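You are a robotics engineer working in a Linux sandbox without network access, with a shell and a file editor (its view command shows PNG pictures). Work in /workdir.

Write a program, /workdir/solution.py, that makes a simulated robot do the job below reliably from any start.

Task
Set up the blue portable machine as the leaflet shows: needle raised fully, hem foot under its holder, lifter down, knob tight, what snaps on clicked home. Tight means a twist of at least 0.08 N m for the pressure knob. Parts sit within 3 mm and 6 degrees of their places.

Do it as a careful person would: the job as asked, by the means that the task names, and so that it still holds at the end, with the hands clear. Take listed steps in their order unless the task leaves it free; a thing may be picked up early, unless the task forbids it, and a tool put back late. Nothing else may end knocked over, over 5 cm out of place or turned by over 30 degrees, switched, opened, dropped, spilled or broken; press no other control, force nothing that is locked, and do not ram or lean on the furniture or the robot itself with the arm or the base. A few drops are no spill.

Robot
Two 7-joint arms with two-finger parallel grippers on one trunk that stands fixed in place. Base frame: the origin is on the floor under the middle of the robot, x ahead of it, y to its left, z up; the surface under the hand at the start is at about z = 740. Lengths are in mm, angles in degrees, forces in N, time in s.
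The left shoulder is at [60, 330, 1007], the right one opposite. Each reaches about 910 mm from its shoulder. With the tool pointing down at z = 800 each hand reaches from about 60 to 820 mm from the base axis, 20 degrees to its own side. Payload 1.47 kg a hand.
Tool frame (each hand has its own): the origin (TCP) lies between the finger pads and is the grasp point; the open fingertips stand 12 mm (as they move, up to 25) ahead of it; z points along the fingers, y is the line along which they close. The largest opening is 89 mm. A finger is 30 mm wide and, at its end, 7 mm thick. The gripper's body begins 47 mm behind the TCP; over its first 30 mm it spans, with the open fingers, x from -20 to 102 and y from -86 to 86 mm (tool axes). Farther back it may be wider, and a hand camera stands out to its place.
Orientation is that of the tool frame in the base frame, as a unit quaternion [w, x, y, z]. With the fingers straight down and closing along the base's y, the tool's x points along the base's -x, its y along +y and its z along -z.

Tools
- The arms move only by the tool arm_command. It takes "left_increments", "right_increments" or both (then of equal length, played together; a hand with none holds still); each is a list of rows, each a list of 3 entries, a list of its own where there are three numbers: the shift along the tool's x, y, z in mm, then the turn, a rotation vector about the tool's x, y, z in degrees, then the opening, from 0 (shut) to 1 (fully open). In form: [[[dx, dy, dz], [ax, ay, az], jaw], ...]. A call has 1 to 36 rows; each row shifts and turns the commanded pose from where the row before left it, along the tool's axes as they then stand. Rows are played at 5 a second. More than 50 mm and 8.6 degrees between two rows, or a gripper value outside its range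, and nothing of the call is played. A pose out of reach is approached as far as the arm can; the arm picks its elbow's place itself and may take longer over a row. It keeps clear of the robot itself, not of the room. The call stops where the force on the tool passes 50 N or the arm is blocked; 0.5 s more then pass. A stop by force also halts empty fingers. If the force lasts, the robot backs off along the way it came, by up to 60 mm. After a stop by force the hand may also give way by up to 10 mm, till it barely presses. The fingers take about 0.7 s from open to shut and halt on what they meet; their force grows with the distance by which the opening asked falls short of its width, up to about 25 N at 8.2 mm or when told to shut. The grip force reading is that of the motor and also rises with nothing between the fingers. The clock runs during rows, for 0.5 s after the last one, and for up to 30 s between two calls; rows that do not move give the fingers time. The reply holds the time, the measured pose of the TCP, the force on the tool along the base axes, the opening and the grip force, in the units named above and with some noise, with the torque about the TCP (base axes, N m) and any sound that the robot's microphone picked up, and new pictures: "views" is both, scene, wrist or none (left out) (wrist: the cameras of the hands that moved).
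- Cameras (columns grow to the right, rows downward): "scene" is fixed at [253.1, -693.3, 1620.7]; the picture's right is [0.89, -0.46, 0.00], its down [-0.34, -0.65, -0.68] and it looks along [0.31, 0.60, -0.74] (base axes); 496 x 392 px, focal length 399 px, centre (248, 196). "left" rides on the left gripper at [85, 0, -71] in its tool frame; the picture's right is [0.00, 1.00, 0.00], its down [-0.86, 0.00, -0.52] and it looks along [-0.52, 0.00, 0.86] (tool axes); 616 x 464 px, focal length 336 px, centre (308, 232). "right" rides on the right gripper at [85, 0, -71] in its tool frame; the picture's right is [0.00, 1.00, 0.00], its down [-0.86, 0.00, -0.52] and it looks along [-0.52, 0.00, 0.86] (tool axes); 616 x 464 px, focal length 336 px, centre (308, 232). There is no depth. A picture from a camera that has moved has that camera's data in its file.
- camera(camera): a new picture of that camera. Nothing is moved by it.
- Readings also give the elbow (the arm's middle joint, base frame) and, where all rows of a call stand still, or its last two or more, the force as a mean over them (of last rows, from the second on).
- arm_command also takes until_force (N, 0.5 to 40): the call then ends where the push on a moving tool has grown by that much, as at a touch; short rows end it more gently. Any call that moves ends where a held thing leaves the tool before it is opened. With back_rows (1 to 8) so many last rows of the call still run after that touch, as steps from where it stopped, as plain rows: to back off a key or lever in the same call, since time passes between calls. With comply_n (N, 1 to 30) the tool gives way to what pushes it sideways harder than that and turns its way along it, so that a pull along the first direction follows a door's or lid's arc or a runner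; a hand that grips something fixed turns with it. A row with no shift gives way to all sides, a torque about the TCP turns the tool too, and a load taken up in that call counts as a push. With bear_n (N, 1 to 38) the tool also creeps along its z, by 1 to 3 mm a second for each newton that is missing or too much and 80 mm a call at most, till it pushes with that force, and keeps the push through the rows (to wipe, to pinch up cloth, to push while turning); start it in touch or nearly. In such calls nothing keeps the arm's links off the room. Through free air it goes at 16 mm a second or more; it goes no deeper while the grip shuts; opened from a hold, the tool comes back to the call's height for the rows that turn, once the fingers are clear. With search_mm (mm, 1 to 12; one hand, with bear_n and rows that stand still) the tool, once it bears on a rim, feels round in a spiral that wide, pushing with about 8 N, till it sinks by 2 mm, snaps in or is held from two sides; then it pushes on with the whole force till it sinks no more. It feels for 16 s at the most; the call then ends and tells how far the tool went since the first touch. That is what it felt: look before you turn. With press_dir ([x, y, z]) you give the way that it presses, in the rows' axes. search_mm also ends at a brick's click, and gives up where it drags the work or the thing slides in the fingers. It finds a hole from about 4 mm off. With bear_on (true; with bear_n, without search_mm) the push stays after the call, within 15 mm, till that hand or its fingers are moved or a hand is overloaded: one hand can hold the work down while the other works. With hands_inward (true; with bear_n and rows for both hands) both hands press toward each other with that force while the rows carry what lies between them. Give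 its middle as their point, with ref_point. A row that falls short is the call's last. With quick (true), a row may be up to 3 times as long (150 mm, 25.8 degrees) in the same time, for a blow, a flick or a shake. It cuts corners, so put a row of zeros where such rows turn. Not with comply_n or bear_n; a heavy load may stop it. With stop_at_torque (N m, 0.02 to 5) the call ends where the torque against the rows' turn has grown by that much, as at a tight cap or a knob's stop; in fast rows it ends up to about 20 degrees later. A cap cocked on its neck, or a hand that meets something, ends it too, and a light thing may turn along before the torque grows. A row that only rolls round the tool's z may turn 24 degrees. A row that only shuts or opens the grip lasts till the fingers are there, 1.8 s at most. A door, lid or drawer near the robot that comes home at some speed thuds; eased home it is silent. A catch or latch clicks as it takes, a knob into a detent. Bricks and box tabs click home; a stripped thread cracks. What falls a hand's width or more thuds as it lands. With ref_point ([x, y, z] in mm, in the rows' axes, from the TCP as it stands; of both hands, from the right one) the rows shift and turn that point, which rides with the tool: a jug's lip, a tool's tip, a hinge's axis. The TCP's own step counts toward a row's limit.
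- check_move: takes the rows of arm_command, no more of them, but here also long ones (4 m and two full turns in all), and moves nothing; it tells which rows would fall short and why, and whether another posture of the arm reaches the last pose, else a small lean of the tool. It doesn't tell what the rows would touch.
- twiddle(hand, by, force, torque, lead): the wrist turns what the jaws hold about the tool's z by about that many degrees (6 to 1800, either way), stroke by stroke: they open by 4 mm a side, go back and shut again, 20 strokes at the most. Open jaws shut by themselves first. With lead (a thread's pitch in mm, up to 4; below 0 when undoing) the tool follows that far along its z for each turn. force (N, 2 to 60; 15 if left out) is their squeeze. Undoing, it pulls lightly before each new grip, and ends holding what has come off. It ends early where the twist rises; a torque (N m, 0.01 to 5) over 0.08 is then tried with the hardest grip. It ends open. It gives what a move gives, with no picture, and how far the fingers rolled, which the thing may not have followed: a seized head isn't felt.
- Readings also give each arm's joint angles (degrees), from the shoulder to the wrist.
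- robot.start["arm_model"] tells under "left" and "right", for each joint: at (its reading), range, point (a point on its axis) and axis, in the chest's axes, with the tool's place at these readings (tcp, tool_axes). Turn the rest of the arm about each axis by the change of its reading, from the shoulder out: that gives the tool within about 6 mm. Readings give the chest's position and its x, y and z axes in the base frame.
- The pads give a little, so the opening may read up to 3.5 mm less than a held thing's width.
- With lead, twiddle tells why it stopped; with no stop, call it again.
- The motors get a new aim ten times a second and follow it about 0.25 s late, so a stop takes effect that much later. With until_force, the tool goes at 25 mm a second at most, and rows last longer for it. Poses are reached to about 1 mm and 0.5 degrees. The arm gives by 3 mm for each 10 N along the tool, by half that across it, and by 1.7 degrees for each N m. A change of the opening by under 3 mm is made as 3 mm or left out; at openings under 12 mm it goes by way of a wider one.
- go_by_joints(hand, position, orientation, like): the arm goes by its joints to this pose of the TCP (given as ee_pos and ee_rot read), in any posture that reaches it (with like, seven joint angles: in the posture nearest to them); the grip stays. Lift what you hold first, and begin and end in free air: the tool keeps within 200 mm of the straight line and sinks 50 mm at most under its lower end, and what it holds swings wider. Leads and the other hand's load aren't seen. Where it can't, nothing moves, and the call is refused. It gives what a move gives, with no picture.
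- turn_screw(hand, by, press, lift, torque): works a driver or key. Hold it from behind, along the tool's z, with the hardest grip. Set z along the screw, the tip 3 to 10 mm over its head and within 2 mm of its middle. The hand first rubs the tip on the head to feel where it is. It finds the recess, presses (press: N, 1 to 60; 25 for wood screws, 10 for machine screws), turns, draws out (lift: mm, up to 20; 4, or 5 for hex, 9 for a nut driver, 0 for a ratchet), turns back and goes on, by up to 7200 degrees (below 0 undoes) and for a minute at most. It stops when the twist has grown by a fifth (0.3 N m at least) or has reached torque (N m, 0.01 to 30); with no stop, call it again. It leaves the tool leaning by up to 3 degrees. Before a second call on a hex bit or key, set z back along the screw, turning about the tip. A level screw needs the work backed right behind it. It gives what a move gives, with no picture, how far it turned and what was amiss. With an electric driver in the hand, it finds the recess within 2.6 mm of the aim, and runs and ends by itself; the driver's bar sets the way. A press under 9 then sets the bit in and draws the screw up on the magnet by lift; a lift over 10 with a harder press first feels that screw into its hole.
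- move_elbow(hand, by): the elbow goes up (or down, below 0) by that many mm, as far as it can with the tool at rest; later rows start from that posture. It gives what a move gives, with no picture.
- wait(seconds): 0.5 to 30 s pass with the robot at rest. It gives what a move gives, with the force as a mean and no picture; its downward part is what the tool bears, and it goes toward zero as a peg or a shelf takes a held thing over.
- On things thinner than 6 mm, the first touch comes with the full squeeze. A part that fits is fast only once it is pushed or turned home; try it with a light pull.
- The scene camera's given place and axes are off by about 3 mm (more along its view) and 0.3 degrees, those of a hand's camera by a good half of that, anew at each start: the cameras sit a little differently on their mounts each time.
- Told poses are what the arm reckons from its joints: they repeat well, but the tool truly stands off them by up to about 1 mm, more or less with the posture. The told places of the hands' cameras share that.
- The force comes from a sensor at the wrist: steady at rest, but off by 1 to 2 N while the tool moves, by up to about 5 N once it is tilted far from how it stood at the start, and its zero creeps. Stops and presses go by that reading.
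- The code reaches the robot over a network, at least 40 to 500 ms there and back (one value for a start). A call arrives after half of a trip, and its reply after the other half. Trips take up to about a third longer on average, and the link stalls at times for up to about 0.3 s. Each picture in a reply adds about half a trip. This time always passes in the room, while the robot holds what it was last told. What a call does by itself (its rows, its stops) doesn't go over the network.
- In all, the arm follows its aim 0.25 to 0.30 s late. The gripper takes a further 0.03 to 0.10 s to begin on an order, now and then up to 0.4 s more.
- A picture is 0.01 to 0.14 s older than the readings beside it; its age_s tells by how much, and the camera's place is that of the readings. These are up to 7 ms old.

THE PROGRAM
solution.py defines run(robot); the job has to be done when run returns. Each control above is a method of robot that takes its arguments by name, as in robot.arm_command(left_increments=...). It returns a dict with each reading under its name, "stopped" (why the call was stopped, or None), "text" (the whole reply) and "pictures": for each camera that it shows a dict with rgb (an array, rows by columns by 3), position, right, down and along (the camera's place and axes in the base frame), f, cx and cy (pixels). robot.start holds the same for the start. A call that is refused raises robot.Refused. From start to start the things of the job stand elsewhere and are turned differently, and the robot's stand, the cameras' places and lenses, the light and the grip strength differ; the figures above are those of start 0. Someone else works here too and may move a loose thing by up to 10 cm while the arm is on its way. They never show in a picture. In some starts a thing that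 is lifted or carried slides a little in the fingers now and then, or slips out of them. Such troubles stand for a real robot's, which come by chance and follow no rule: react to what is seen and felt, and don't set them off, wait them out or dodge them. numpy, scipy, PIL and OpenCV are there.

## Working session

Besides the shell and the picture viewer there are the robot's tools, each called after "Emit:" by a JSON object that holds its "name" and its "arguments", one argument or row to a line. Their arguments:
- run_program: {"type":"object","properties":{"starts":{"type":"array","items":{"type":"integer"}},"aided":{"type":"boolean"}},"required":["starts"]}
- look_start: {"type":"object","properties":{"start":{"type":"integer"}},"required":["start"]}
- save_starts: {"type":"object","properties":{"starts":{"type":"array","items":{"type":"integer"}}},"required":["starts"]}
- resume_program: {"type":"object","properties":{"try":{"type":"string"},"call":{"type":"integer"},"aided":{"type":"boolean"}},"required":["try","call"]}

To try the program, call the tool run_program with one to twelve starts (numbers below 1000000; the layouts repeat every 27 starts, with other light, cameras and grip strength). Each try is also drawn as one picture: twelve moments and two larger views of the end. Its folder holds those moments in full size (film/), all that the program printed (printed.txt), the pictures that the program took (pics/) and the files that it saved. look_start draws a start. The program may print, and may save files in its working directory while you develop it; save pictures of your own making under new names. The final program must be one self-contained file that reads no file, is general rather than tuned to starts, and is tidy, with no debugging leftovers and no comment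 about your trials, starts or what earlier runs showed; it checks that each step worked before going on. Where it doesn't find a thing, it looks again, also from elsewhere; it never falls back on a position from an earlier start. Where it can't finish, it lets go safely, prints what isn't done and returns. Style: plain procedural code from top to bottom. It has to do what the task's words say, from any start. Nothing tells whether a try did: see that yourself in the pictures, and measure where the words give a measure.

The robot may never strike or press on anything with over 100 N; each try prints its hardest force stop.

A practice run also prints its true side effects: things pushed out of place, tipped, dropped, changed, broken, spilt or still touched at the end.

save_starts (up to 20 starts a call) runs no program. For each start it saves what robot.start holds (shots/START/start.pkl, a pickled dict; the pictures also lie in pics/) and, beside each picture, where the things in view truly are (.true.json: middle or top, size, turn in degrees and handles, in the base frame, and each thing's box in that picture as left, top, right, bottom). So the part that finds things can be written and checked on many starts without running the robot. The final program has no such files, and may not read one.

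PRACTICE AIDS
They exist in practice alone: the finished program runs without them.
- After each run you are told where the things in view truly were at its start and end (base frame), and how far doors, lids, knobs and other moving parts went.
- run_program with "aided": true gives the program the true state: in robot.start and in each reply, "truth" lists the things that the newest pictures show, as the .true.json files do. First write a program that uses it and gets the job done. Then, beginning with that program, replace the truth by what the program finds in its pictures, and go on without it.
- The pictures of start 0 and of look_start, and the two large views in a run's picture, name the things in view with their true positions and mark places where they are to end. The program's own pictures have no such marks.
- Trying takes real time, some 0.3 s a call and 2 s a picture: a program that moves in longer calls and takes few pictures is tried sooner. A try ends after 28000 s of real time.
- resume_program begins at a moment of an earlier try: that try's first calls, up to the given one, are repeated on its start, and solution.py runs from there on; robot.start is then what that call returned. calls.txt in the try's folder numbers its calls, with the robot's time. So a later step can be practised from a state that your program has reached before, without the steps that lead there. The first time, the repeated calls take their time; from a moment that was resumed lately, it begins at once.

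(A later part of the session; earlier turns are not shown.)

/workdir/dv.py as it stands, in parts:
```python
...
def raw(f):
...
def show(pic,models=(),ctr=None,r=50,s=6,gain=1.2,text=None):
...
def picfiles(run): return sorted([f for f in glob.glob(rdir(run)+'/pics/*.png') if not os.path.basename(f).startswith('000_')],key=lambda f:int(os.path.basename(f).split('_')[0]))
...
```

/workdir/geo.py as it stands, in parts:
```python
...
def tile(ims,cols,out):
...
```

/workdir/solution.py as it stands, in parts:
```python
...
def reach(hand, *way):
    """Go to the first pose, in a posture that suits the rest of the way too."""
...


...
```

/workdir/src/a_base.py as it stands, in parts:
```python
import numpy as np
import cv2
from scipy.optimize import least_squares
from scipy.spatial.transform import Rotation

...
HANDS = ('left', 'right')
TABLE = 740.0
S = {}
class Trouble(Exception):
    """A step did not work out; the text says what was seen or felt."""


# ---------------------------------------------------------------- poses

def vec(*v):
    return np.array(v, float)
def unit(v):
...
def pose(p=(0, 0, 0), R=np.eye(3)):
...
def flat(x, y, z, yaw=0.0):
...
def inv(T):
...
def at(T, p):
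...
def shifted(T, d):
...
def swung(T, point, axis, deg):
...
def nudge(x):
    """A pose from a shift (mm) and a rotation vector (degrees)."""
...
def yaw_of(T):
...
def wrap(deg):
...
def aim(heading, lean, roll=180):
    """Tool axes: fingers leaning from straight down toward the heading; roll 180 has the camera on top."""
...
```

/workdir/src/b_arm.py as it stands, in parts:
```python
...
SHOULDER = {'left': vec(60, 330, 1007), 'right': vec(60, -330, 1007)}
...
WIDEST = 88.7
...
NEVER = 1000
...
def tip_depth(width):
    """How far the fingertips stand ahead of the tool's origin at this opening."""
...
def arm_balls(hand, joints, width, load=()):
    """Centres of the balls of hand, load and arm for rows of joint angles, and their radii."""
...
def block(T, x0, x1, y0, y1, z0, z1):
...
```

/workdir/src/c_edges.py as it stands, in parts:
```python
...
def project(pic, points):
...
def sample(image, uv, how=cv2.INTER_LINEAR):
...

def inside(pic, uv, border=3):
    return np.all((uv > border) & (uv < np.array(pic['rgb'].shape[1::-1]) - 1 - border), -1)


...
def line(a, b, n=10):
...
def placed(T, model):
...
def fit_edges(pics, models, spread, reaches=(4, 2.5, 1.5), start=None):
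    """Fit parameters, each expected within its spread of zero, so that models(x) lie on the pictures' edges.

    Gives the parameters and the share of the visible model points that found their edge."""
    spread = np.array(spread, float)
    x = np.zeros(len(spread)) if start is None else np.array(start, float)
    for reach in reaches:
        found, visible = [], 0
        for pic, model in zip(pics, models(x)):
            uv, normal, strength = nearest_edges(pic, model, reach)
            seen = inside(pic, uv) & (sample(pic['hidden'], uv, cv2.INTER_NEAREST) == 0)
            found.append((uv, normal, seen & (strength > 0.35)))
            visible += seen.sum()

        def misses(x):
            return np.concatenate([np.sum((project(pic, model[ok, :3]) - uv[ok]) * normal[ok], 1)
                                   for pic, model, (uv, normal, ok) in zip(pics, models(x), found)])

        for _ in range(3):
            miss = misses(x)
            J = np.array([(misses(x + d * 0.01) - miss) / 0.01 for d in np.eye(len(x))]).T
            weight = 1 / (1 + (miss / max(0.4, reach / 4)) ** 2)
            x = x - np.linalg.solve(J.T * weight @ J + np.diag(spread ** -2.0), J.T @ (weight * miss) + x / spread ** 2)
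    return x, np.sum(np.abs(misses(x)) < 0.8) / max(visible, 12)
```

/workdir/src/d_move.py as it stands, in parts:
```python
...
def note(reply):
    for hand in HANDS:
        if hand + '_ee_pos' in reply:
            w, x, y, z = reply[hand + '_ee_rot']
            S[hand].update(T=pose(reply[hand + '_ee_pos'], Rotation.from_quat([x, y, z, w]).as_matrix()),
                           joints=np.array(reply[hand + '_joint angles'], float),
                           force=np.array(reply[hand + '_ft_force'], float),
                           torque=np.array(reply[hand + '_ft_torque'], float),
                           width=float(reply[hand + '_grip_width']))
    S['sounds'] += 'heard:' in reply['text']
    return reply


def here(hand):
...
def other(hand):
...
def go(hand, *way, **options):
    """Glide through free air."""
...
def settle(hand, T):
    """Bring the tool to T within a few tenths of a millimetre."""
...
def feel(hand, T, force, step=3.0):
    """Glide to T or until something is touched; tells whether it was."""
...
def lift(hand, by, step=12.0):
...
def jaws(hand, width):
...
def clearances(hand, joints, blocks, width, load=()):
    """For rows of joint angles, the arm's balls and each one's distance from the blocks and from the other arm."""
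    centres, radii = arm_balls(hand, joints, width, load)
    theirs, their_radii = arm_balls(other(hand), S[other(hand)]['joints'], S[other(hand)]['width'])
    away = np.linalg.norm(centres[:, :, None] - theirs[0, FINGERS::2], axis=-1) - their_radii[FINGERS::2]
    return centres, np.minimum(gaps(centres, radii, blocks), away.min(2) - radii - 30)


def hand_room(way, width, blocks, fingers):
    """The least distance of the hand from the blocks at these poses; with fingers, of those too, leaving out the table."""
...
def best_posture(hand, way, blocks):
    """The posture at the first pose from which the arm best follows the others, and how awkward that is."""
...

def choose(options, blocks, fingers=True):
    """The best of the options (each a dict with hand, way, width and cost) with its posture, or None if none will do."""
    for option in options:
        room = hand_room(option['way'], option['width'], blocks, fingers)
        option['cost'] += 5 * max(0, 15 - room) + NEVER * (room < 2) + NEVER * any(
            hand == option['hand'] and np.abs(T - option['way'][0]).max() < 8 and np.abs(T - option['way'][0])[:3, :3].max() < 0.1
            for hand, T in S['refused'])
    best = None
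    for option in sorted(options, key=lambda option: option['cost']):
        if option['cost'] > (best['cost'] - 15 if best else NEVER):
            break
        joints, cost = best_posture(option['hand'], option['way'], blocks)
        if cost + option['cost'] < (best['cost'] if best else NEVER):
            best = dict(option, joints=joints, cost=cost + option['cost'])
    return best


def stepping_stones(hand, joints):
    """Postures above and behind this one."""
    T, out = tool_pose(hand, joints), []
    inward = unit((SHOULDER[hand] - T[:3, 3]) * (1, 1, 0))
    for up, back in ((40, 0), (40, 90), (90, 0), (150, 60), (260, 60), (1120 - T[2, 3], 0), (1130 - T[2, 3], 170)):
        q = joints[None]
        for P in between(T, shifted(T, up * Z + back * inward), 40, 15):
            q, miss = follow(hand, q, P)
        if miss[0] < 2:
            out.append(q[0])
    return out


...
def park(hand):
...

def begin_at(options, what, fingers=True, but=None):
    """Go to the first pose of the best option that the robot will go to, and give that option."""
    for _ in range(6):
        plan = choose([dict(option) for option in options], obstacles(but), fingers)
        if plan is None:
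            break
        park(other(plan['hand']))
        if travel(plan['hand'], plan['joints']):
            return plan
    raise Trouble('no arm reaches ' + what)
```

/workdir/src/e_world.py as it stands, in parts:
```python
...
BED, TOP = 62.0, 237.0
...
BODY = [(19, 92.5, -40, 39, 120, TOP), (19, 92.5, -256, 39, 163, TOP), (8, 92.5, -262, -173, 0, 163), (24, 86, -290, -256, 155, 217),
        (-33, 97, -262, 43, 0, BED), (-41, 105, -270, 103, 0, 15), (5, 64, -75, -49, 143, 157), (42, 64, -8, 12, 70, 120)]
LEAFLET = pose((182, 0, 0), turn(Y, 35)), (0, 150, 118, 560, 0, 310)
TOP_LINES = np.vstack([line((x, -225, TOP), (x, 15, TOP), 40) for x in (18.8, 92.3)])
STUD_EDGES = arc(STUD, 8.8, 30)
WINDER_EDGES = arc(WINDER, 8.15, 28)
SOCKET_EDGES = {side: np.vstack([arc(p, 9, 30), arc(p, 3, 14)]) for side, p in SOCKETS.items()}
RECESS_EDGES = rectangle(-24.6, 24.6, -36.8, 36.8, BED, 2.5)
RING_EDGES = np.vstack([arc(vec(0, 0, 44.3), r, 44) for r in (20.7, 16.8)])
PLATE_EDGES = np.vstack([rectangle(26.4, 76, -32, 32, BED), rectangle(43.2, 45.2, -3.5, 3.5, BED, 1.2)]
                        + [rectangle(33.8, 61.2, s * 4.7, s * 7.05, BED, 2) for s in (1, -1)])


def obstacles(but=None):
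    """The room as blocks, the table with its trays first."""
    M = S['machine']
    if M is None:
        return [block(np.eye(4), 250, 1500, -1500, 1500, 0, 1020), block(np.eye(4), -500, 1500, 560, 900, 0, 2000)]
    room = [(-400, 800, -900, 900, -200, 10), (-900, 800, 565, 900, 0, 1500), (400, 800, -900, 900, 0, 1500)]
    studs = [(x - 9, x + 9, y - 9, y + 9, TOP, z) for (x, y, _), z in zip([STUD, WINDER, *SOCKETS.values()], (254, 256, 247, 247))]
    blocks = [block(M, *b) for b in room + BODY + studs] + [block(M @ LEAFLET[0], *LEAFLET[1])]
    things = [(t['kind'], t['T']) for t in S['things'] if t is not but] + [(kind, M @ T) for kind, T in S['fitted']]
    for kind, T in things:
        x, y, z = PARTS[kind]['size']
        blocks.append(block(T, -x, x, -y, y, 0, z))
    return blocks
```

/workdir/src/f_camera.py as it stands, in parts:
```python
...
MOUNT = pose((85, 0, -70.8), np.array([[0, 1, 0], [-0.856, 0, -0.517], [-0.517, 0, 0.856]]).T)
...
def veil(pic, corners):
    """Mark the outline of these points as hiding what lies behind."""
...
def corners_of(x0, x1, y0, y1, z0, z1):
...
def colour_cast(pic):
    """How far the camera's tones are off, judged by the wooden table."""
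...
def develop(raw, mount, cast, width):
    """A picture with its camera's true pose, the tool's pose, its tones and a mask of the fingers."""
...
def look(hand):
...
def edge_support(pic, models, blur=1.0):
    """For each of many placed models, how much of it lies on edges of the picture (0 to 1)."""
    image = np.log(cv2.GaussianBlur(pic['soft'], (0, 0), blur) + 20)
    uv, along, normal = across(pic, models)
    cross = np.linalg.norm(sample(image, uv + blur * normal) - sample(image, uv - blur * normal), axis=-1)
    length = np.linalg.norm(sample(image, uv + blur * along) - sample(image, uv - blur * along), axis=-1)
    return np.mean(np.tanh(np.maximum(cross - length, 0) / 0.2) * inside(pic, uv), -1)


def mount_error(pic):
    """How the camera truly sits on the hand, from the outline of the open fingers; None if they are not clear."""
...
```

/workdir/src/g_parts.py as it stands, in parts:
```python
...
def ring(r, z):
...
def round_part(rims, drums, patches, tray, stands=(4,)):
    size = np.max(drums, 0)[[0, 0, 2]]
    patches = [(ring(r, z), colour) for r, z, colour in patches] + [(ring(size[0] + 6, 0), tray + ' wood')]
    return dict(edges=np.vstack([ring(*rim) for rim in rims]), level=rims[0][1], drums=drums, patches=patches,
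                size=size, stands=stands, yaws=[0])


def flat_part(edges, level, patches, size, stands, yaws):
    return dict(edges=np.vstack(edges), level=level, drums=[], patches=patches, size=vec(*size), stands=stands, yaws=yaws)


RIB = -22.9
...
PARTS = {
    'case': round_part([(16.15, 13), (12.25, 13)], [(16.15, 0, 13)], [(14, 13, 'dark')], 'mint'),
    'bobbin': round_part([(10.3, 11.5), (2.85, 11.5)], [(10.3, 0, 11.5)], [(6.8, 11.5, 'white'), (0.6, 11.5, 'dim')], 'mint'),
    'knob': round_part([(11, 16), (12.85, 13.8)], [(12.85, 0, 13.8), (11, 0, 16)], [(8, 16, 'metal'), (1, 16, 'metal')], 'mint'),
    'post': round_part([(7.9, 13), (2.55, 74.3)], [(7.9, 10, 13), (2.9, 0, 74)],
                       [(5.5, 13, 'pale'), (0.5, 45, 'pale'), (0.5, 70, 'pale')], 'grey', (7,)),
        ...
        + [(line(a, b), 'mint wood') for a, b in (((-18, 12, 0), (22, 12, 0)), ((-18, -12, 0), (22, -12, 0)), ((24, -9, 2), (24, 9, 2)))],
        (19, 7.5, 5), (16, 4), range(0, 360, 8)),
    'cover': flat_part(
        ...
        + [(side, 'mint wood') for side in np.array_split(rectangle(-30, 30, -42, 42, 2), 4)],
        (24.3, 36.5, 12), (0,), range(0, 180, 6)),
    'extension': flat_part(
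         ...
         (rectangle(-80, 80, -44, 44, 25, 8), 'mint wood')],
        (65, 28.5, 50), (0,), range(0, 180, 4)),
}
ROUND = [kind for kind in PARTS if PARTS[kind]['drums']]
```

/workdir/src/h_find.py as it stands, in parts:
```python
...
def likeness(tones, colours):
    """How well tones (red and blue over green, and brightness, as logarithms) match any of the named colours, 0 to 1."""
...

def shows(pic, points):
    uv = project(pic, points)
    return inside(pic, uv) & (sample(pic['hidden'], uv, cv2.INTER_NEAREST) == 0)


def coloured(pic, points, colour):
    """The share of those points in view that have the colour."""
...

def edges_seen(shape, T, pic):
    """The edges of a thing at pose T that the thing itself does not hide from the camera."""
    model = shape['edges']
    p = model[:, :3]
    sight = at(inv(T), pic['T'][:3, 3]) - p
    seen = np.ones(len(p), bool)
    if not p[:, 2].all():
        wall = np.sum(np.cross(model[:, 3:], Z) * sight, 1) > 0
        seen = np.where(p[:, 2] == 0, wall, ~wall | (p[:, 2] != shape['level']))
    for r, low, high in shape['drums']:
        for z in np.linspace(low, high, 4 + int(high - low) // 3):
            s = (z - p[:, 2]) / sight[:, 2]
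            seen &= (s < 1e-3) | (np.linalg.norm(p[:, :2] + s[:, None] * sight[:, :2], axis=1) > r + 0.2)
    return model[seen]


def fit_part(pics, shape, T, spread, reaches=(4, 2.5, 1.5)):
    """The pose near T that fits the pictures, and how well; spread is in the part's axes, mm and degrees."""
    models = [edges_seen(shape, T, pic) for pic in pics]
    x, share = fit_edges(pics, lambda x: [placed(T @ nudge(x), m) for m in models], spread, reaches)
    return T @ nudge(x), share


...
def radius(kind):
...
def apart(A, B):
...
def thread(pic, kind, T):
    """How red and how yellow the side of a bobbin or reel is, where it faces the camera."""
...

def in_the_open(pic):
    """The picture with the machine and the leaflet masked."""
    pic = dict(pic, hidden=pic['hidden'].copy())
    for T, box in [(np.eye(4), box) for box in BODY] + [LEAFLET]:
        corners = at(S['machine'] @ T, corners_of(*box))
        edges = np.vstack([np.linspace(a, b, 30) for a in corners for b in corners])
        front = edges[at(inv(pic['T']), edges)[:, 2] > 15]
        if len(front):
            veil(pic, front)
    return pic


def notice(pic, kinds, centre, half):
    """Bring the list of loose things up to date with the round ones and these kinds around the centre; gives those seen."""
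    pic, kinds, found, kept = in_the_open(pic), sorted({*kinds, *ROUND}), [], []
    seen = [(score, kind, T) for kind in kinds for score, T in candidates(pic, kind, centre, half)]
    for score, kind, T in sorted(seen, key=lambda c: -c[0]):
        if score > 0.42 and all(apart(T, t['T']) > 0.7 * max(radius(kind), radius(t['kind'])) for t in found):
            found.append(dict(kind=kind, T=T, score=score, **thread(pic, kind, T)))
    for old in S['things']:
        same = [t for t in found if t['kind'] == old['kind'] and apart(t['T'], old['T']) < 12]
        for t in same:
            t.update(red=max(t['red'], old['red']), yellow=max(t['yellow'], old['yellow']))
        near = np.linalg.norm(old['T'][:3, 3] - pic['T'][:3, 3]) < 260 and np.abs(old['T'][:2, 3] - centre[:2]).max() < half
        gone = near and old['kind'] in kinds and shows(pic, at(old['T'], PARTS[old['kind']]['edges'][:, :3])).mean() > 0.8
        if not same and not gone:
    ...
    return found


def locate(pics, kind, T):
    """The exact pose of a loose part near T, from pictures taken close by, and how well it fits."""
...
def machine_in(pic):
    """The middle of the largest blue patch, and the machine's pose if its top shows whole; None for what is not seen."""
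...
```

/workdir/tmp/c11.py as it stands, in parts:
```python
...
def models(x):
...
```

View /workdir/tmp/m.png

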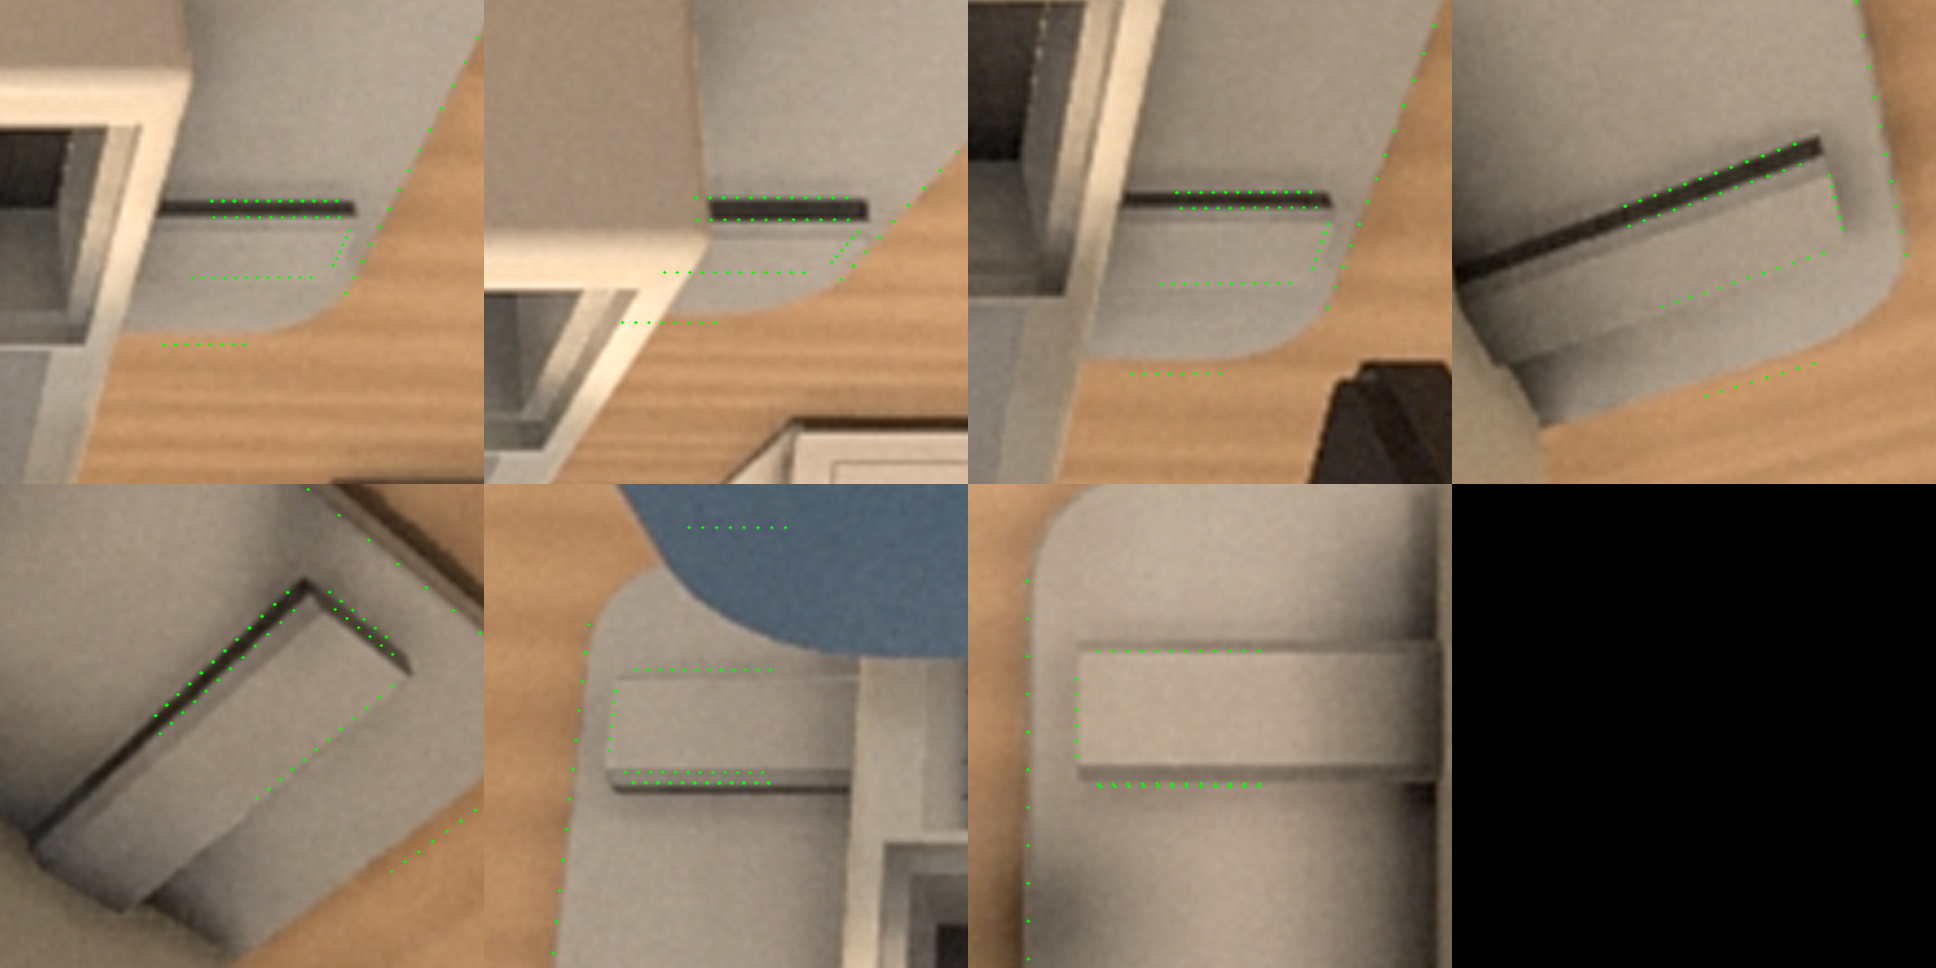

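```bash
cd /workdir; cat > tmp/d2.py <<'E'
import sys; sys.path.insert(0,'/workdir')
from dv import *
M=flat(643,36,740)
mt={'left':vec(1.8, 0.04, -0.17, -0.025, 0.083, -0.035),'right':vec(2.25, -0.80, -2.97, 0.016, 0.1, 0.107)}
fs=[picfiles(4)[k] for k in (0,1,3,4,5,14,15)];print([f[-12:] for f in fs])
pics=[develop(raw(f),mt['left' if 'left' in f else 'right'],np.zeros(3),88.7) for f in fs]
Ms=[]
for p in pics:
    e=np.vstack([RECESS_EDGES,PLATE_EDGES])
    x,sh=fit_edges([p],lambda x:[placed(M@flat(*x),e)],(2,2,0.7,0.3),(8,4,2.5,1.5))
    print(x,sh);Ms.append(M@flat(*x) if sh>0.3 else Ms[-1])
g0=vec(54.5,73,94,17.5,15,11.5,101.5,-36,97,2.3)
def model(g,p,M):
    x0,x1,y1,zt,zs,zb,yb,xb0,xb1,c=g+g0
    cam=at(inv(M),p['T'][:3,3])
    parts=[line((x0,66,zs),(x0,y1-1,zs),12),line((x0+c,66,zt),(x0+c,y1-1,zt),12),line((x1-c,66,zt),(x1-c,y1-1,zt),12),
      line((x0+3,y1,zt),(x1-3,y1,zt),6),line((-20,yb,zb),(80,yb,zb),20),line((xb1,66,zb),(xb1,85,zb),8),line((xb0,50,zb),(xb0,85,zb),8)]
    if cam[1]>110: parts+=[line((x0+2,y1,zb),(x1-2,y1,zb),6)]
    if cam[0]<0: parts+=[line((x0,66,zb),(x0,y1-1,zb),12)]
    else: parts+=[line((x1,66,zs),(x1,y1-1,zs),12)]
    return placed(M,np.vstack(parts))
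g,sh=fit_edges(pics,lambda g:[model(g,p,M) for p,M in zip(pics,Ms)],[2]*10,(2.5,2,1.5,1.2))
print(g+g0,sh)
tile([show(p,[model(g,p,M)],ctr=project(p,at(M,(63,75,15))),r=45,s=5.4) for p,M in zip(pics,Ms)],4,'tmp/m.png')
E
python3 tmp/d2.py
```

```text
['005_left.png', '006_left.png', '008_left.png', '010_left.png', '011_left.png', '034_left.png', '038_left.png']
[-0.85 -0.1  -0.51  0.12] 1.0
[-0.59 -0.76 -0.23  0.12] 0.8823529411764706
[-0.6   0.39 -0.01 -0.07] 0.957983193277311
[-0.42 -0.73 -0.48 -0.07] 0.9369747899159664
[ 0.    0.52 -0.68  0.06] 0.9621848739495799
[ 2.06 -0.21 -0.02 -0.04] 0.5462184873949579
[ 0.84  0.33 -0.05 -0.31] 0.22580645161290322
[ 54.44  73.24  93.93  18.02  15.53  11.8  101.44 -35.97  99.24   1.34] 0.6719745222929936
```

View /workdir/tmp/m.png

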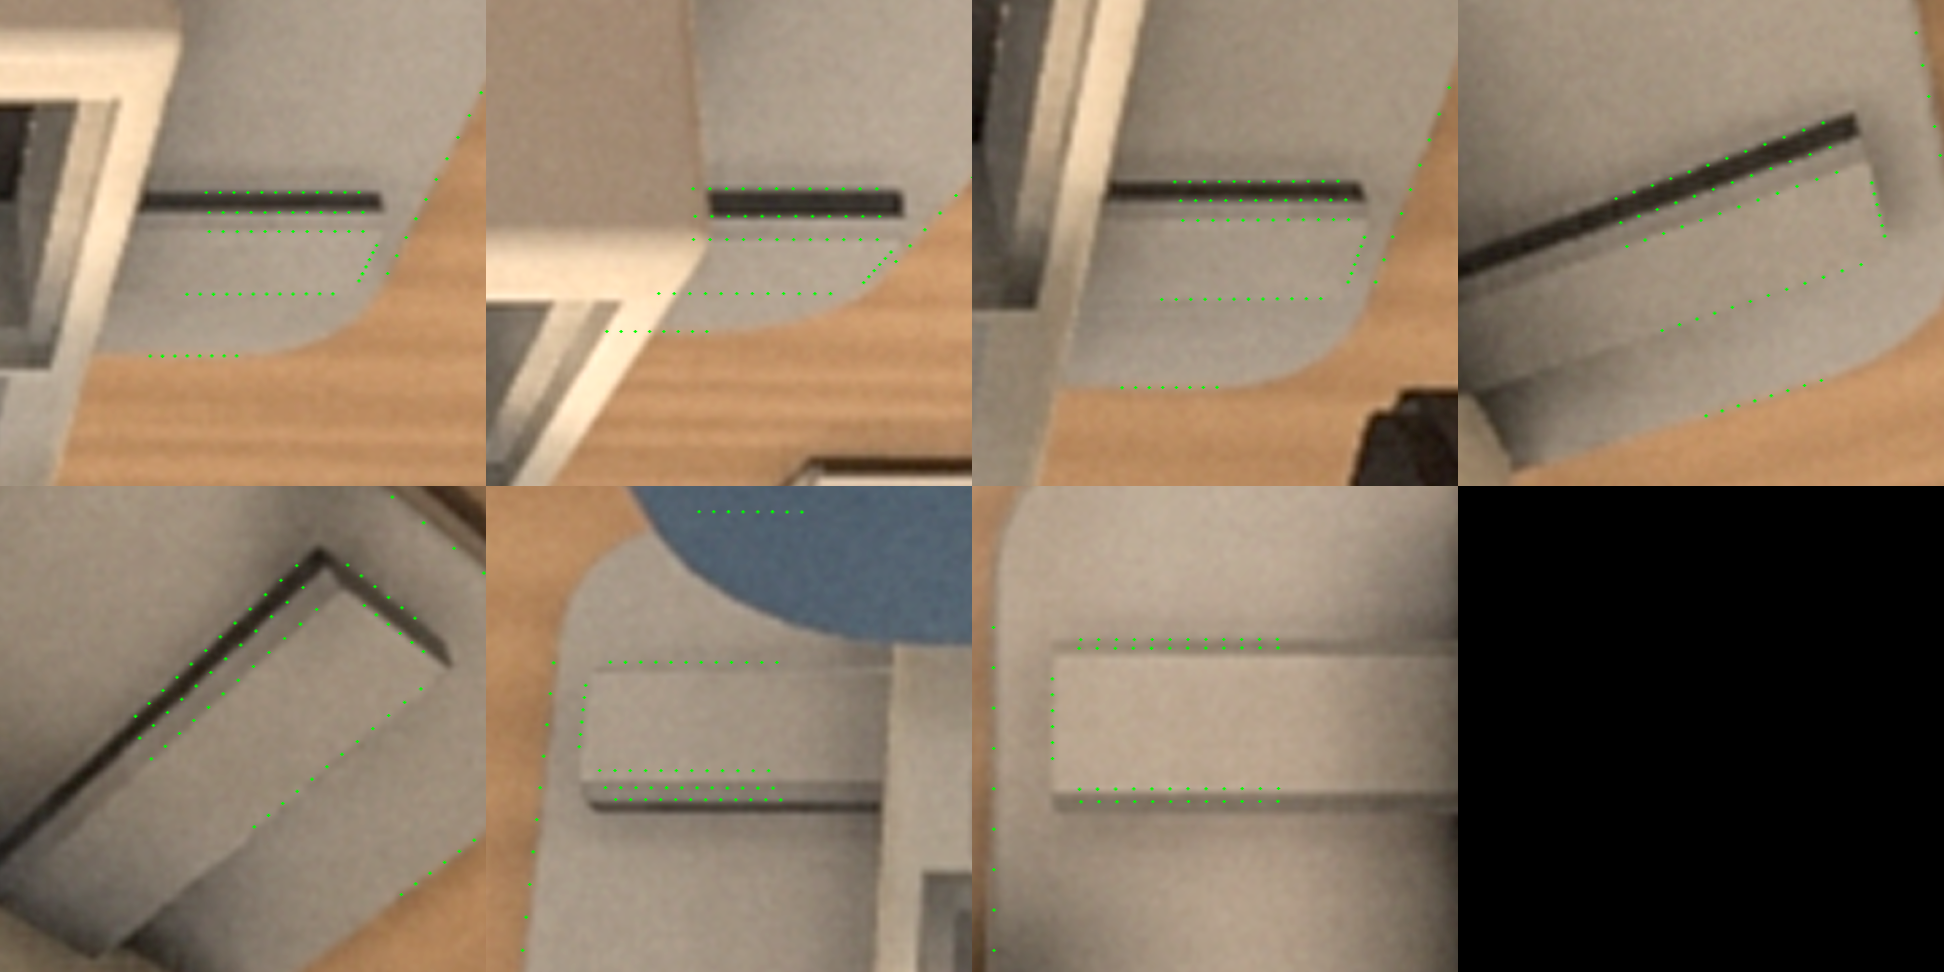

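```bash
cd /workdir; python3 - <<'E'
import re
def sub(f,a,b,n=1):
    s=open(f).read(); assert s.count(a)>=1,(f,a); open(f,'w').write(s.replace(a,b) if n==0 else s.replace(a,b,n))
sub('src/d_move.py',"""    S['sounds'] += 'heard:' in reply['text']
""","""    sounds = ' '.join(reply['text'].split('heard:')[1:])
    S['clicks'] += any(word in sounds for word in ('click', 'snap', 'pop'))
""")
sub('src/d_move.py',"arm_balls(other(hand), S[other(hand)]['joints'], S[other(hand)]['width'])","arm_balls(other(hand), S[other(hand)]['home'], WIDEST)")
sub('src/d_move.py',"from the blocks and from the other arm.","from the blocks and from the other arm at rest.")
sub('src/e_world.py',"""

def obstacles(""","""RAIL_EDGES = np.vstack([line((x, 48, z), (x, 93, z), 16) for x, z in ((54.4, 11.8), (54.4, 15.5), (56.2, 18), (71.8, 18))]
                       + [line((57, 93.9, 18), (71, 93.9, 18), 6), line((-15, 101.4, 11.8), (85, 101.4, 11.8), 30)])
MARKS = np.vstack([TOP_LINES, STUD_EDGES, WINDER_EDGES, *SOCKET_EDGES.values(), RECESS_EDGES, RING_EDGES, PLATE_EDGES, RAIL_EDGES])


def obstacles(""")
sub('src/e_world.py',"""(1, -1)])
RAIL""","""(1, -1)])
RAIL""") if 0 else None
sub('src/e_world.py',"""        x, y, z = PARTS[kind]['size']
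        blocks.append(block(T, -x, x, -y, y, 0, z))
""","""        blocks += [block(T, *box) for box in PARTS[kind]['boxes']]
""")
sub('src/e_world.py',"(-41, 105, -270, 103, 0, 15)","(-37, 101, -270, 102, 0, 12)")
sub('src/g_parts.py',"size=size, stands=stands, yaws=[0])","size=size, boxes=[(-r, r, -r, r, low, high) for r, low, high in drums], stands=stands, yaws=[0])")
sub('src/g_parts.py',"""def flat_part(edges, level, patches, size, stands, yaws):
    return dict(edges=np.vstack(edges), level=level, drums=[], patches=patches, size=vec(*size), stands=stands, yaws=yaws)
""","""def flat_part(edges, level, patches, boxes, stands, yaws):
    return dict(edges=np.vstack(edges), level=level, drums=[], patches=patches,
                size=np.max(boxes, 0)[1::2], boxes=boxes, stands=stands, yaws=yaws)
""")
sub('src/g_parts.py',"(19, 7.5, 5), (16, 4)","[(-18, 19, -7.5, 7.5, 0, 5)], (16, 4)")
sub('src/g_parts.py',"(24.3, 36.5, 12), (0,)","[(-24.3, 24.3, -36.5, 36.5, 0, 3), (-12.6, 12.6, RIB - 2.6, RIB + 2.6, 3, 12)], (0,)")
sub('src/g_parts.py',"(65, 28.5, 50), (0,)","[(-65, 65, -28.5, 28.5, 0, 50)], (0,)")
sub('src/f_camera.py',"* inside(pic, uv), -1)","* shows(pic, models[..., :3]), -1)")
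sub('src/h_find.py','''def shows(pic, points):
    uv = project(pic, points)
    return inside(pic, uv) & (sample(pic['hidden'], uv, cv2.INTER_NEAREST) == 0)


''','')
sub('src/c_edges.py','''def inside(pic, uv, border=3):
    return np.all((uv > border) & (uv < np.array(pic['rgb'].shape[1::-1]) - 1 - border), -1)
''','''def shows(pic, points):
    """Which points lie in the picture and are not masked."""
    uv = project(pic, points)
    inside = np.all((uv > 3) & (uv < np.array(pic['rgb'].shape[1::-1]) - 4), -1)
    return inside & (sample(pic['hidden'], uv, cv2.INTER_NEAREST) == 0)
''')
sub('src/c_edges.py',"seen = inside(pic, uv) & (sample(pic['hidden'], uv, cv2.INTER_NEAREST) == 0)","seen = shows(pic, model[:, :3])")
sub('src/h_find.py','''def edges_seen(shape, T, pic):''','''def in_sight(points, eye, shape):
    """Which points the round bodies of a part do not hide from the eye; all in the part's frame."""
    sight, seen = eye - points, np.ones(len(points), bool)
    for r, low, high in shape['drums']:
        for z in np.linspace(low, high, 4 + int(high - low) // 3):
            s = (z - points[:, 2]) / sight[:, 2]
            seen &= (s < 1e-3) | (np.linalg.norm(points[:, :2] + s[:, None] * sight[:, :2], axis=1) > r + 0.2)
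    return seen


def edges_seen(shape, T, pic):''')
s=open('src/h_find.py').read()
a=s.index("    model = shape['edges']\n    p = model[:, :3]");b=s.index("def fit_part")
s=s[:a]+'''    model, eye = shape['edges'], at(inv(T), pic['T'][:3, 3])
    p = model[:, :3]
    seen = in_sight(p, eye, shape)
    if not p[:, 2].all():
        wall = np.sum(np.cross(model[:, 3:], Z) * (eye - p), 1) > 0
        seen = np.where(p[:, 2] == 0, wall, ~wall | (p[:, 2] != shape['level']))
    return model[seen]


'''+s[b:]
a=s.index("def in_the_open");b=s.index("def notice")
s=s[:a]+'''def masked(pic, T, boxes):
    """The picture with these boxes, given in the frame T, masked."""
    pic = dict(pic, hidden=pic['hidden'].copy())
    for box in boxes:
        corners = at(T, corners_of(*box))
        edges = np.linspace(corners[:, None], corners[None], 30).reshape(-1, 3)
        front = edges[at(inv(pic['T']), edges)[:, 2] > 15]
        if len(front):
            veil(pic, front)
    return pic


def in_the_open(pic):
    """The picture with the machine and the leaflet masked."""
    return masked(masked(pic, S['machine'], BODY), S['machine'] @ LEAFLET[0], LEAFLET[1:])


'''+s[b:]
s=s.replace("found.append(dict(kind=kind, T=T, score=score, **thread(pic, kind, T)))","found.append(dict(kind=kind, T=T, score=score, close=False, **thread(pic, kind, T)))")
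s=s.replace("yellow=max(t['yellow'], old['yellow']))","yellow=max(t['yellow'], old['yellow']), close=old['close'])")
open('src/h_find.py','w').write(s)
E
cat > src/i_look.py <<'E'


# ---------------------------------------------------------------- looking around

AROUND = [(-40, 270, 340), (0, -390, 340), (-190, -20, 340), (200, 0, 470), (200, -260, 470),
          (-210, 270, 340), (-210, -320, 340), (60, 400, 340), (130, -480, 340), (-120, -560, 340)]


def bearing(hand, point):
    return np.degrees(np.arctan2(*(point - SHOULDER[hand])[1::-1]))


def ahead(T):
    """The level direction in which a leaning tool points."""
    return unit((T[:3, 0] + T[:3, 2]) * (1, 1, 0))


def view_pose(target, distance, R):
    """The tool's pose, with these axes, at which its camera looks at the target from that distance."""
    camera = pose(R=R) @ MOUNT
    return pose(target - camera[:3, 2] * distance - camera[:3, 3], R)


def look_at(target, distance, leans=(31, 40), hands=HANDS):
    options = [dict(hand=hand, way=[view_pose(target, distance + more, aim(heading, lean))], width=WIDEST,
                    cost=0.5 * abs(heading) + more + 3 * abs(lean - leans[0]) + 0.1 * np.linalg.norm(target - SHOULDER[hand]))
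               for hand in hands for lean in leans for heading in range(-75, 76, 15) for more in (0, 70)]
    return look(begin_at(options, 'a place to look from')['hand'])


def calibrate(hand):
    for shift in (0 * X, -50 * X, 60 * Z, 80 * X):
        go(hand, shifted(here(hand), shift))
        pic = look(hand)
        mount = mount_error(pic)
        if mount is not None:
            S[hand].update(mount=mount, cast=colour_cast(pic))
            return
    raise Trouble('the %s camera does not show its own fingers clearly' % hand)


def begin(robot):
    S.update(robot=robot, clicks=0, machine=None, things=[], fitted=[], refused=[])
    for hand in HANDS:
        S[hand] = dict(jaw=WIDEST, held=None, mount=np.zeros(6), cast=np.zeros(3))
    note(robot.start)
    for hand in HANDS:
        S[hand]['home'] = S[hand]['joints']
    for hand in HANDS:
        rest = pose((440, 0.95 * SHOULDER[hand][1], 1130), aim(0, 31))
        S[hand]['home'] = best_posture(hand, [rest], obstacles())[0]
        park(hand)
        calibrate(hand)
        park(hand)


def find_machine():
    """Look down on the table till the machine's top shows whole; gives that picture."""
    for y in (30, 250, -250):
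        target = vec(590, y, TABLE)
        for distance in (500, 540, 470):
            pic = look_at(target, distance)
            middle, M = machine_in(pic)
            if M is not None:
                S['machine'] = M
                return pic
            if middle is None:
                break
            target = vec(middle[0] - 30, middle[1], TABLE)
    raise Trouble('the blue machine is not to be seen')


def survey(x, y, distance):
    """Look for loose things around a point of the machine's frame."""
    target = at(S['machine'], (x, y, 0))
    try:
        notice(look_at(target, distance, (40, 31, 48) if x > 150 else (31, 40)), PARTS, target, 230)
    except Trouble as trouble:
        print('A view is left out:', trouble)


def thread_of(thing):
    return max(('red', 'yellow'), key=thing.get) if max(thing['red'], thing['yellow']) > 0.15 else None


def may_be(thing, step):
    """Whether a thing may be the part for this step; bare thread counts only once it was looked at closely."""
    if thing['kind'] != step['kind'] or 'thread' not in step:
        return thing['kind'] == step['kind']
    return thread_of(thing) == step['thread'] or not (thread_of(thing) or thing['close'])


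def seek(step):
    """The known things that may be the step's part; looks all around the machine till there is one."""
    for view in AROUND + [(x + 40, y + 50, distance - 60) for x, y, distance in AROUND] + [None]:
        things = [thing for thing in S['things'] if may_be(thing, step)]
        if things:
            return things
        if view:
            survey(*view)
    raise Trouble('the %s is not to be seen' % step['name'])


def find_marks(pic, centre):
    """Correct the machine's pose by what the picture shows of it around a point of its frame."""
    M = flat(*S['machine'][:2, 3], TABLE, yaw_of(S['machine']))
    eye, marks = at(inv(M), pic['T'][:3, 3]), MARKS
    for kind, T in S['fitted']:
        if kind == 'cover':
            marks = marks[np.any(np.abs(marks[:, :2]) > (25, 37), 1) | (marks[:, 2] > TOP - 1)]
        marks = marks[in_sight(at(inv(T), marks[:, :3]), at(inv(T), eye), PARTS[kind])]
        marks = np.vstack([marks, placed(T, edges_seen(PARTS[kind], M @ T, pic))])
    marks = marks[np.all(np.abs(marks[:, :3] - centre) < (75, 75, 90), 1)]
    if centre[2] < TOP - 20:
        pic = masked(pic, M, BODY[:1])
        marks = marks[(marks[:, 2] > 25) | (centre[1] > 45)]

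    def model(x):
        return placed(M @ pose(centre) @ flat(*x) @ pose(-centre), marks)

    grid = [vec(x, y, 0, 0) for x in np.arange(-6, 6.1, 0.75) for y in np.arange(-6, 6.1, 0.75)]
    support = edge_support(pic, np.array([model(x) for x in grid])) - 0.006 * np.linalg.norm(grid, axis=1)
    x, share = fit_edges([pic], lambda x: [model(x)], (3, 3, 0.6, 0.4), (3, 2, 1.5), grid[np.argmax(support)])
    if share < 0.4:
        raise Moved('the machine does not show where it stood')
    S['machine'] = M @ pose(centre) @ flat(*x) @ pose(-centre)
    return x, share
E
cat >> src/a_base.py <<'E'
E
python3 - <<'E'
f='/workdir/src/a_base.py';s=open(f).read()
s=s.replace('''    """A step did not work out; the text says what was seen or felt."""
''','''    """A step did not work out; the text says what was seen or felt."""


class Moved(Trouble):
    """The machine has to be found anew."""
''')
open(f,'w').write(s)
E
cat > src/j_grip.py <<'E'


# ---------------------------------------------------------------- taking things up

def hold(width, height, lean, x=0.0, y=0.0, yaw=0, skews=(0,), cost=0):
    """A grip in a part's frame, with the fingers' lower corner at this height on both sides of (x, y).

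    The jaws may come askew by the given angles, and turn the part as they shut."""
    R = aim(0, lean)
    corner = vec(-0.5 - 15 * max(0, 1 - lean / 25), 0, height)
    G = flat(x, y, 0, yaw) @ pose(corner - R @ vec(-15, 0, tip_depth(width)), R)
    return dict(G=G, width=width, height=height, centre=vec(x, y, 0), skews=skews, cost=cost)


def grip_way(kind, P, grip):
    """The poses from which a part at P is looked at, looked at again and gripped."""
    T, height = P @ grip['G'], PARTS[kind]['size'][2]
    above = shifted(T, (height - grip['height'] + 12) * Z)
    first = view_pose(P[:3, 3] + height * Z - 20 * ahead(T), 160 + radius(kind), T[:3, :3])
    return [shifted(first, max(0, above[2, 3] + 10 - first[2, 3]) * Z), above, T]


def grip_options(thing, hand, grip, cost):
    kind, P, options = thing['kind'], thing['T'], []
    straight = bearing(hand, P[:3, 3]) - yaw_of(P)
    for skew in straight + np.arange(-105, 106, 15) if kind in ROUND else grip['skews']:
        first, above, T = grip_way(kind, swung(P, at(P, grip['centre']), Z, skew), grip)
        awkward = 0.4 * abs(skew - straight) if kind in ROUND else 3 * abs(skew)
        width = min(WIDEST, grip['width'] + 12 + (kind not in ROUND) * 0.5 * abs(skew))
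        for start, more in ((first, 0), (shifted(above, 45 * Z), 120)):
            options.append(dict(hand=hand, way=[start, above, T], width=width, cost=cost + grip['cost'] + awkward + more,
                                thing=thing, grip=grip, skew=skew))
    return options


def holding(hand):
    held = S[hand]['held']
    if held and not held['width'] - 4.5 < S[hand]['width'] < held['width'] + 3:
        S[hand]['held'] = None
    return bool(S[hand]['held'])


def take(step, plan):
    """From the plan's first pose, look at the thing, grip it and lift it."""
    hand, thing, grip, kind = plan['hand'], plan['thing'], plan['grip'], step['kind']
    jaws(hand, plan['width'])
    first = look(hand)
    seen = [t for t in notice(first, [kind], thing['T'][:3, 3], 130) if t['kind'] == kind and apart(t['T'], thing['T']) < 14]
    if not seen:
        S['things'] = [t for t in S['things'] if t is not thing]
        raise Trouble('the %s is not where it was seen' % step['name'])
    seen[0]['close'] = True
    if not may_be(seen[0], step):
        raise Trouble('this %s has other thread' % kind)
    P = seen[0]['T'] = locate([first], kind, seen[0]['T'])[0]
    if kind in ROUND:
        P = flat(*P[:3, 3], yaw_of(thing['T']))
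    elif abs(wrap(yaw_of(P) - yaw_of(thing['T']))) > 12 or P[:3, 2] @ thing['T'][:3, 2] < 0.99:
        raise Trouble('the %s lies otherwise than it seemed' % step['name'])
    go(hand, grip_way(kind, swung(P, at(P, grip['centre']), Z, plan['skew']), grip)[1], rest=1)
    Q, share = locate([first, look(hand)], kind, P)
    if share < 0.5 or apart(P, Q) > 3:
        raise Trouble('the %s does not stay where it was seen' % step['name'])
    Q = swung(Q, at(Q, grip['centre']), Z, plan['skew'])
    T = shifted(Q @ grip['G'], max(0, TABLE + 0.5 - Q[2, 3] - grip['height']) * Z)
    above = shifted(T, (here(hand)[2, 3] - T[2, 3]) * Z)
    go(hand, above)
    if feel(hand, T, 6, step=5) and here(hand)[2, 3] > T[2, 3] + 2:
        go(hand, above)
        raise Trouble('the fingers met something on their way to the %s' % step['name'])
    settle(hand, T)
    jaws(hand, 0)
    S[hand]['held'] = dict(kind=kind, G=inv(Q) @ here(hand), width=grip['width'])
    if not holding(hand):
        jaws(hand, plan['width'])
        go(hand, above)
        raise Trouble('the jaws did not shut on the %s' % step['name'])
    S['things'] = [t for t in S['things'] if t is not seen[0]]
    lift(hand, 20, step=5)
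    lift(hand, 25)


def measure_held(hand, pic):
    """Find how the part truly sits in the fingers; gives the picture with the part masked."""
    if not holding(hand):
        raise Trouble('the part has left the fingers')
    held = S[hand]['held']
    shape, P = PARTS[held['kind']], pic['tool'] @ inv(held['G'])
    twist = 0.01 if held['kind'] in ROUND else 1.5
    Q, share = fit_part([pic], shape, P, (1.5, 0.8, 0.8, 0.4, 0.4, twist), (5, 3, 2, 1.5))
    if share < 0.55:
        guesses = [P @ nudge(vec(x, 0, z, 0, tilt, 0)) for x in range(-8, 9) for z in range(-12, 7, 3) for tilt in range(-16, 17, 4)]
        edges = edges_seen(shape, P, pic)
        P = guesses[np.argmax(edge_support(pic, np.array([placed(G, edges) for G in guesses])))]
        Q, share = fit_part([pic], shape, P, (1.5, 0.8, 2, 1, 3, twist))
    if share < 0.4:
        raise Trouble('the part does not show between the fingers as it should')
    held['G'] = inv(Q) @ pic['tool']
    return masked(pic, Q, shape['boxes'])


def let_go(hand, rise):
    jaws(hand, S[hand]['held']['width'] + 7)
    S[hand]['held'] = None
    lift(hand, rise, step=8)


def bare_spots(pic, reach):
    """Places in front of the machine where the picture shows nothing but table within reach."""
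    pic = in_the_open(pic)
    disc = np.vstack([ring(r, 0)[:, :3] for r in np.arange(5, reach + 1, 8)])
    spots = [at(S['machine'], (x, y, 0)) for x in range(-100, -260, -30) for y in range(-240, 280, 40)]
    return [p for p in spots if shows(pic, p + disc).mean() > 0.9 and coloured(pic, p + disc, 'wood') > 0.8
            and np.mean(likeness(sample(pic['tone'], project(pic, p + disc)), 'wood')[shows(pic, p + disc)] < 0.2) < 0.01]


def set_down(hand, wish=lambda P: 0):
    """Put the held part on the bare table, in a pose P that has little of wish(P)."""
    held = S[hand]['held']
    kind, options = held['kind'], []
    lean = np.degrees(np.arccos(-held['G'][2, 2]))
    for y in (30, -150, 200):
        pic = look_at(at(S['machine'], (-170 - 3 * (lean - 31), y, 0)) * (1, 1, 1), 380, (lean,), (hand,))
        for spot in bare_spots(measure_held(hand, pic), radius(kind) + 22):
            for yaw in range(0, 360, 20):
                P = flat(*spot, yaw)
                T = P @ held['G']
                if abs(wrap(np.degrees(np.arctan2(*ahead(T)[1::-1])) - bearing(hand, spot))) < (110 if lean > 20 else 181):
                    options.append(dict(hand=hand, way=[shifted(T, 40 * Z), T], width=held['width'] + 7, cost=wish(P), P=P))
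        if options:
            break
    plan = begin_at(options, 'a bare place on the table')
    measure_held(hand, look(hand))
    T = plan['P'] @ held['G']
    go(hand, shifted(T, 8 * Z))
    feel(hand, shifted(T, -3 * Z), 4)
    P = here(hand) @ inv(held['G'])
    let_go(hand, PARTS[kind]['size'][2] + 15)
    S['things'].append(dict(kind=kind, T=flat(*P[:2, 3], TABLE, yaw_of(P)), score=1, close=False, red=0, yellow=0))


def fetch(step):
    """Take the step's part in a grip with which it can be put in place; gives the hand."""
    for hand in HANDS:
        if holding(hand):
            return hand
    onward = {}
    for hand in HANDS:
        for k, grip in enumerate(step['holds']):
            plan = choose(seat_options(step, hand, grip), obstacles(), False)
            onward[hand, k] = 0.5 * plan['cost'] if plan else None
    final = [(hand, step['holds'][k]) for (hand, k), cost in onward.items() if cost is not None]
    options = []
    for thing in seek(step):
        doubt = 150 * max(0, 0.8 - thing['score']) + 150 * (thread_of(thing) != step.get('thread', thread_of(thing)))
        for (hand, k), cost in onward.items():
            options += grip_options(thing, hand, step['holds'][k], doubt + (400 if cost is None else cost))
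        for hand in HANDS:
            for grip in step.get('other holds', []):
                options += grip_options(thing, hand, grip, doubt + 400)
    plan = begin_at(options, 'the ' + step['name'])
    take(step, plan)
    if any(hand == plan['hand'] and grip is plan['grip'] for hand, grip in final):
        return plan['hand']

    def wish(P):
        costs = [abs(wrap(np.degrees(np.arctan2(*ahead(P @ grip['G'])[1::-1])) - bearing(hand, P[:3, 3]))) * (step['kind'] not in ROUND)
                 + 0.3 * abs(np.linalg.norm((P[:3, 3] - SHOULDER[hand])[:2]) - 520) for hand, grip in final]
        return 1.5 * min(costs)

    set_down(plan['hand'], wish)
    return None
E
python3 - <<'E'
f='/workdir/src/d_move.py';s=open(f).read()
a=s.index("def choose(");b=s.index("def stepping_stones")
s=s[:a]+'''def choose(options, fingers=True):
    """The best of the options with its posture, or None if none will do.

    Each is a dict with hand, way, width and cost, and maybe the thing that it reaches for."""
    best, blocks = None, {}
    queue = [(option['cost'], k, False) for k, option in enumerate(options)]
    heapq.heapify(queue)
    while queue and queue[0][0] < (best['cost'] - 15 if best else NEVER):
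        cost, k, has_room = heapq.heappop(queue)
        hand, way, thing = options[k]['hand'], options[k]['way'], options[k].get('thing')
        if id(thing) not in blocks:
            blocks[id(thing)] = obstacles(thing)
        if has_room:
            joints, more = best_posture(hand, way, blocks[id(thing)])
            if cost + more < (best['cost'] if best else NEVER):
                best = dict(options[k], joints=joints, cost=cost + more)
        elif not any(hand == h and np.all(np.abs(T - way[0]) < (0.1, 0.1, 0.1, 8)) for h, T in S['refused']):
            room = hand_room(way, options[k]['width'], blocks[id(thing)], fingers)
            heapq.heappush(queue, (cost + 5 * max(0, 15 - room) + NEVER * (room < 2), k, True))
    return best


'''+s[b:]
s=s.replace("def begin_at(options, what, fingers=True, but=None):","def begin_at(options, what, fingers=True):")
s=s.replace("choose([dict(option) for option in options], obstacles(but), fingers)","choose(options, fingers)")
open(f,'w').write(s)
f='/workdir/src/a_base.py';s=open(f).read()
s=s.replace("import numpy as np\nimport cv2\nfrom scipy.optimize import least_squares\n","import heapq\n\nimport cv2\nimport numpy as np\n")
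open(f,'w').write(s)
f='/workdir/src/j_grip.py';s=open(f).read()
s=s.replace("choose(seat_options(step, hand, grip), obstacles(), False)","choose(seat_options(step, hand, grip), False)").replace(" * (1, 1, 1), 380",", 380")
open(f,'w').write(s)
E
grep -n least_squares src/*; cat runs/011_start0/printed.txt | grep -v '^$' | grep -i -E 'heard|seat|target|F \[.* (1[0-9]|[5-9])\.[0-9]\] T' | cut -c1-200 | head -70
```

```text
seat on washer [ 699.64   40.18 1011.22]
```

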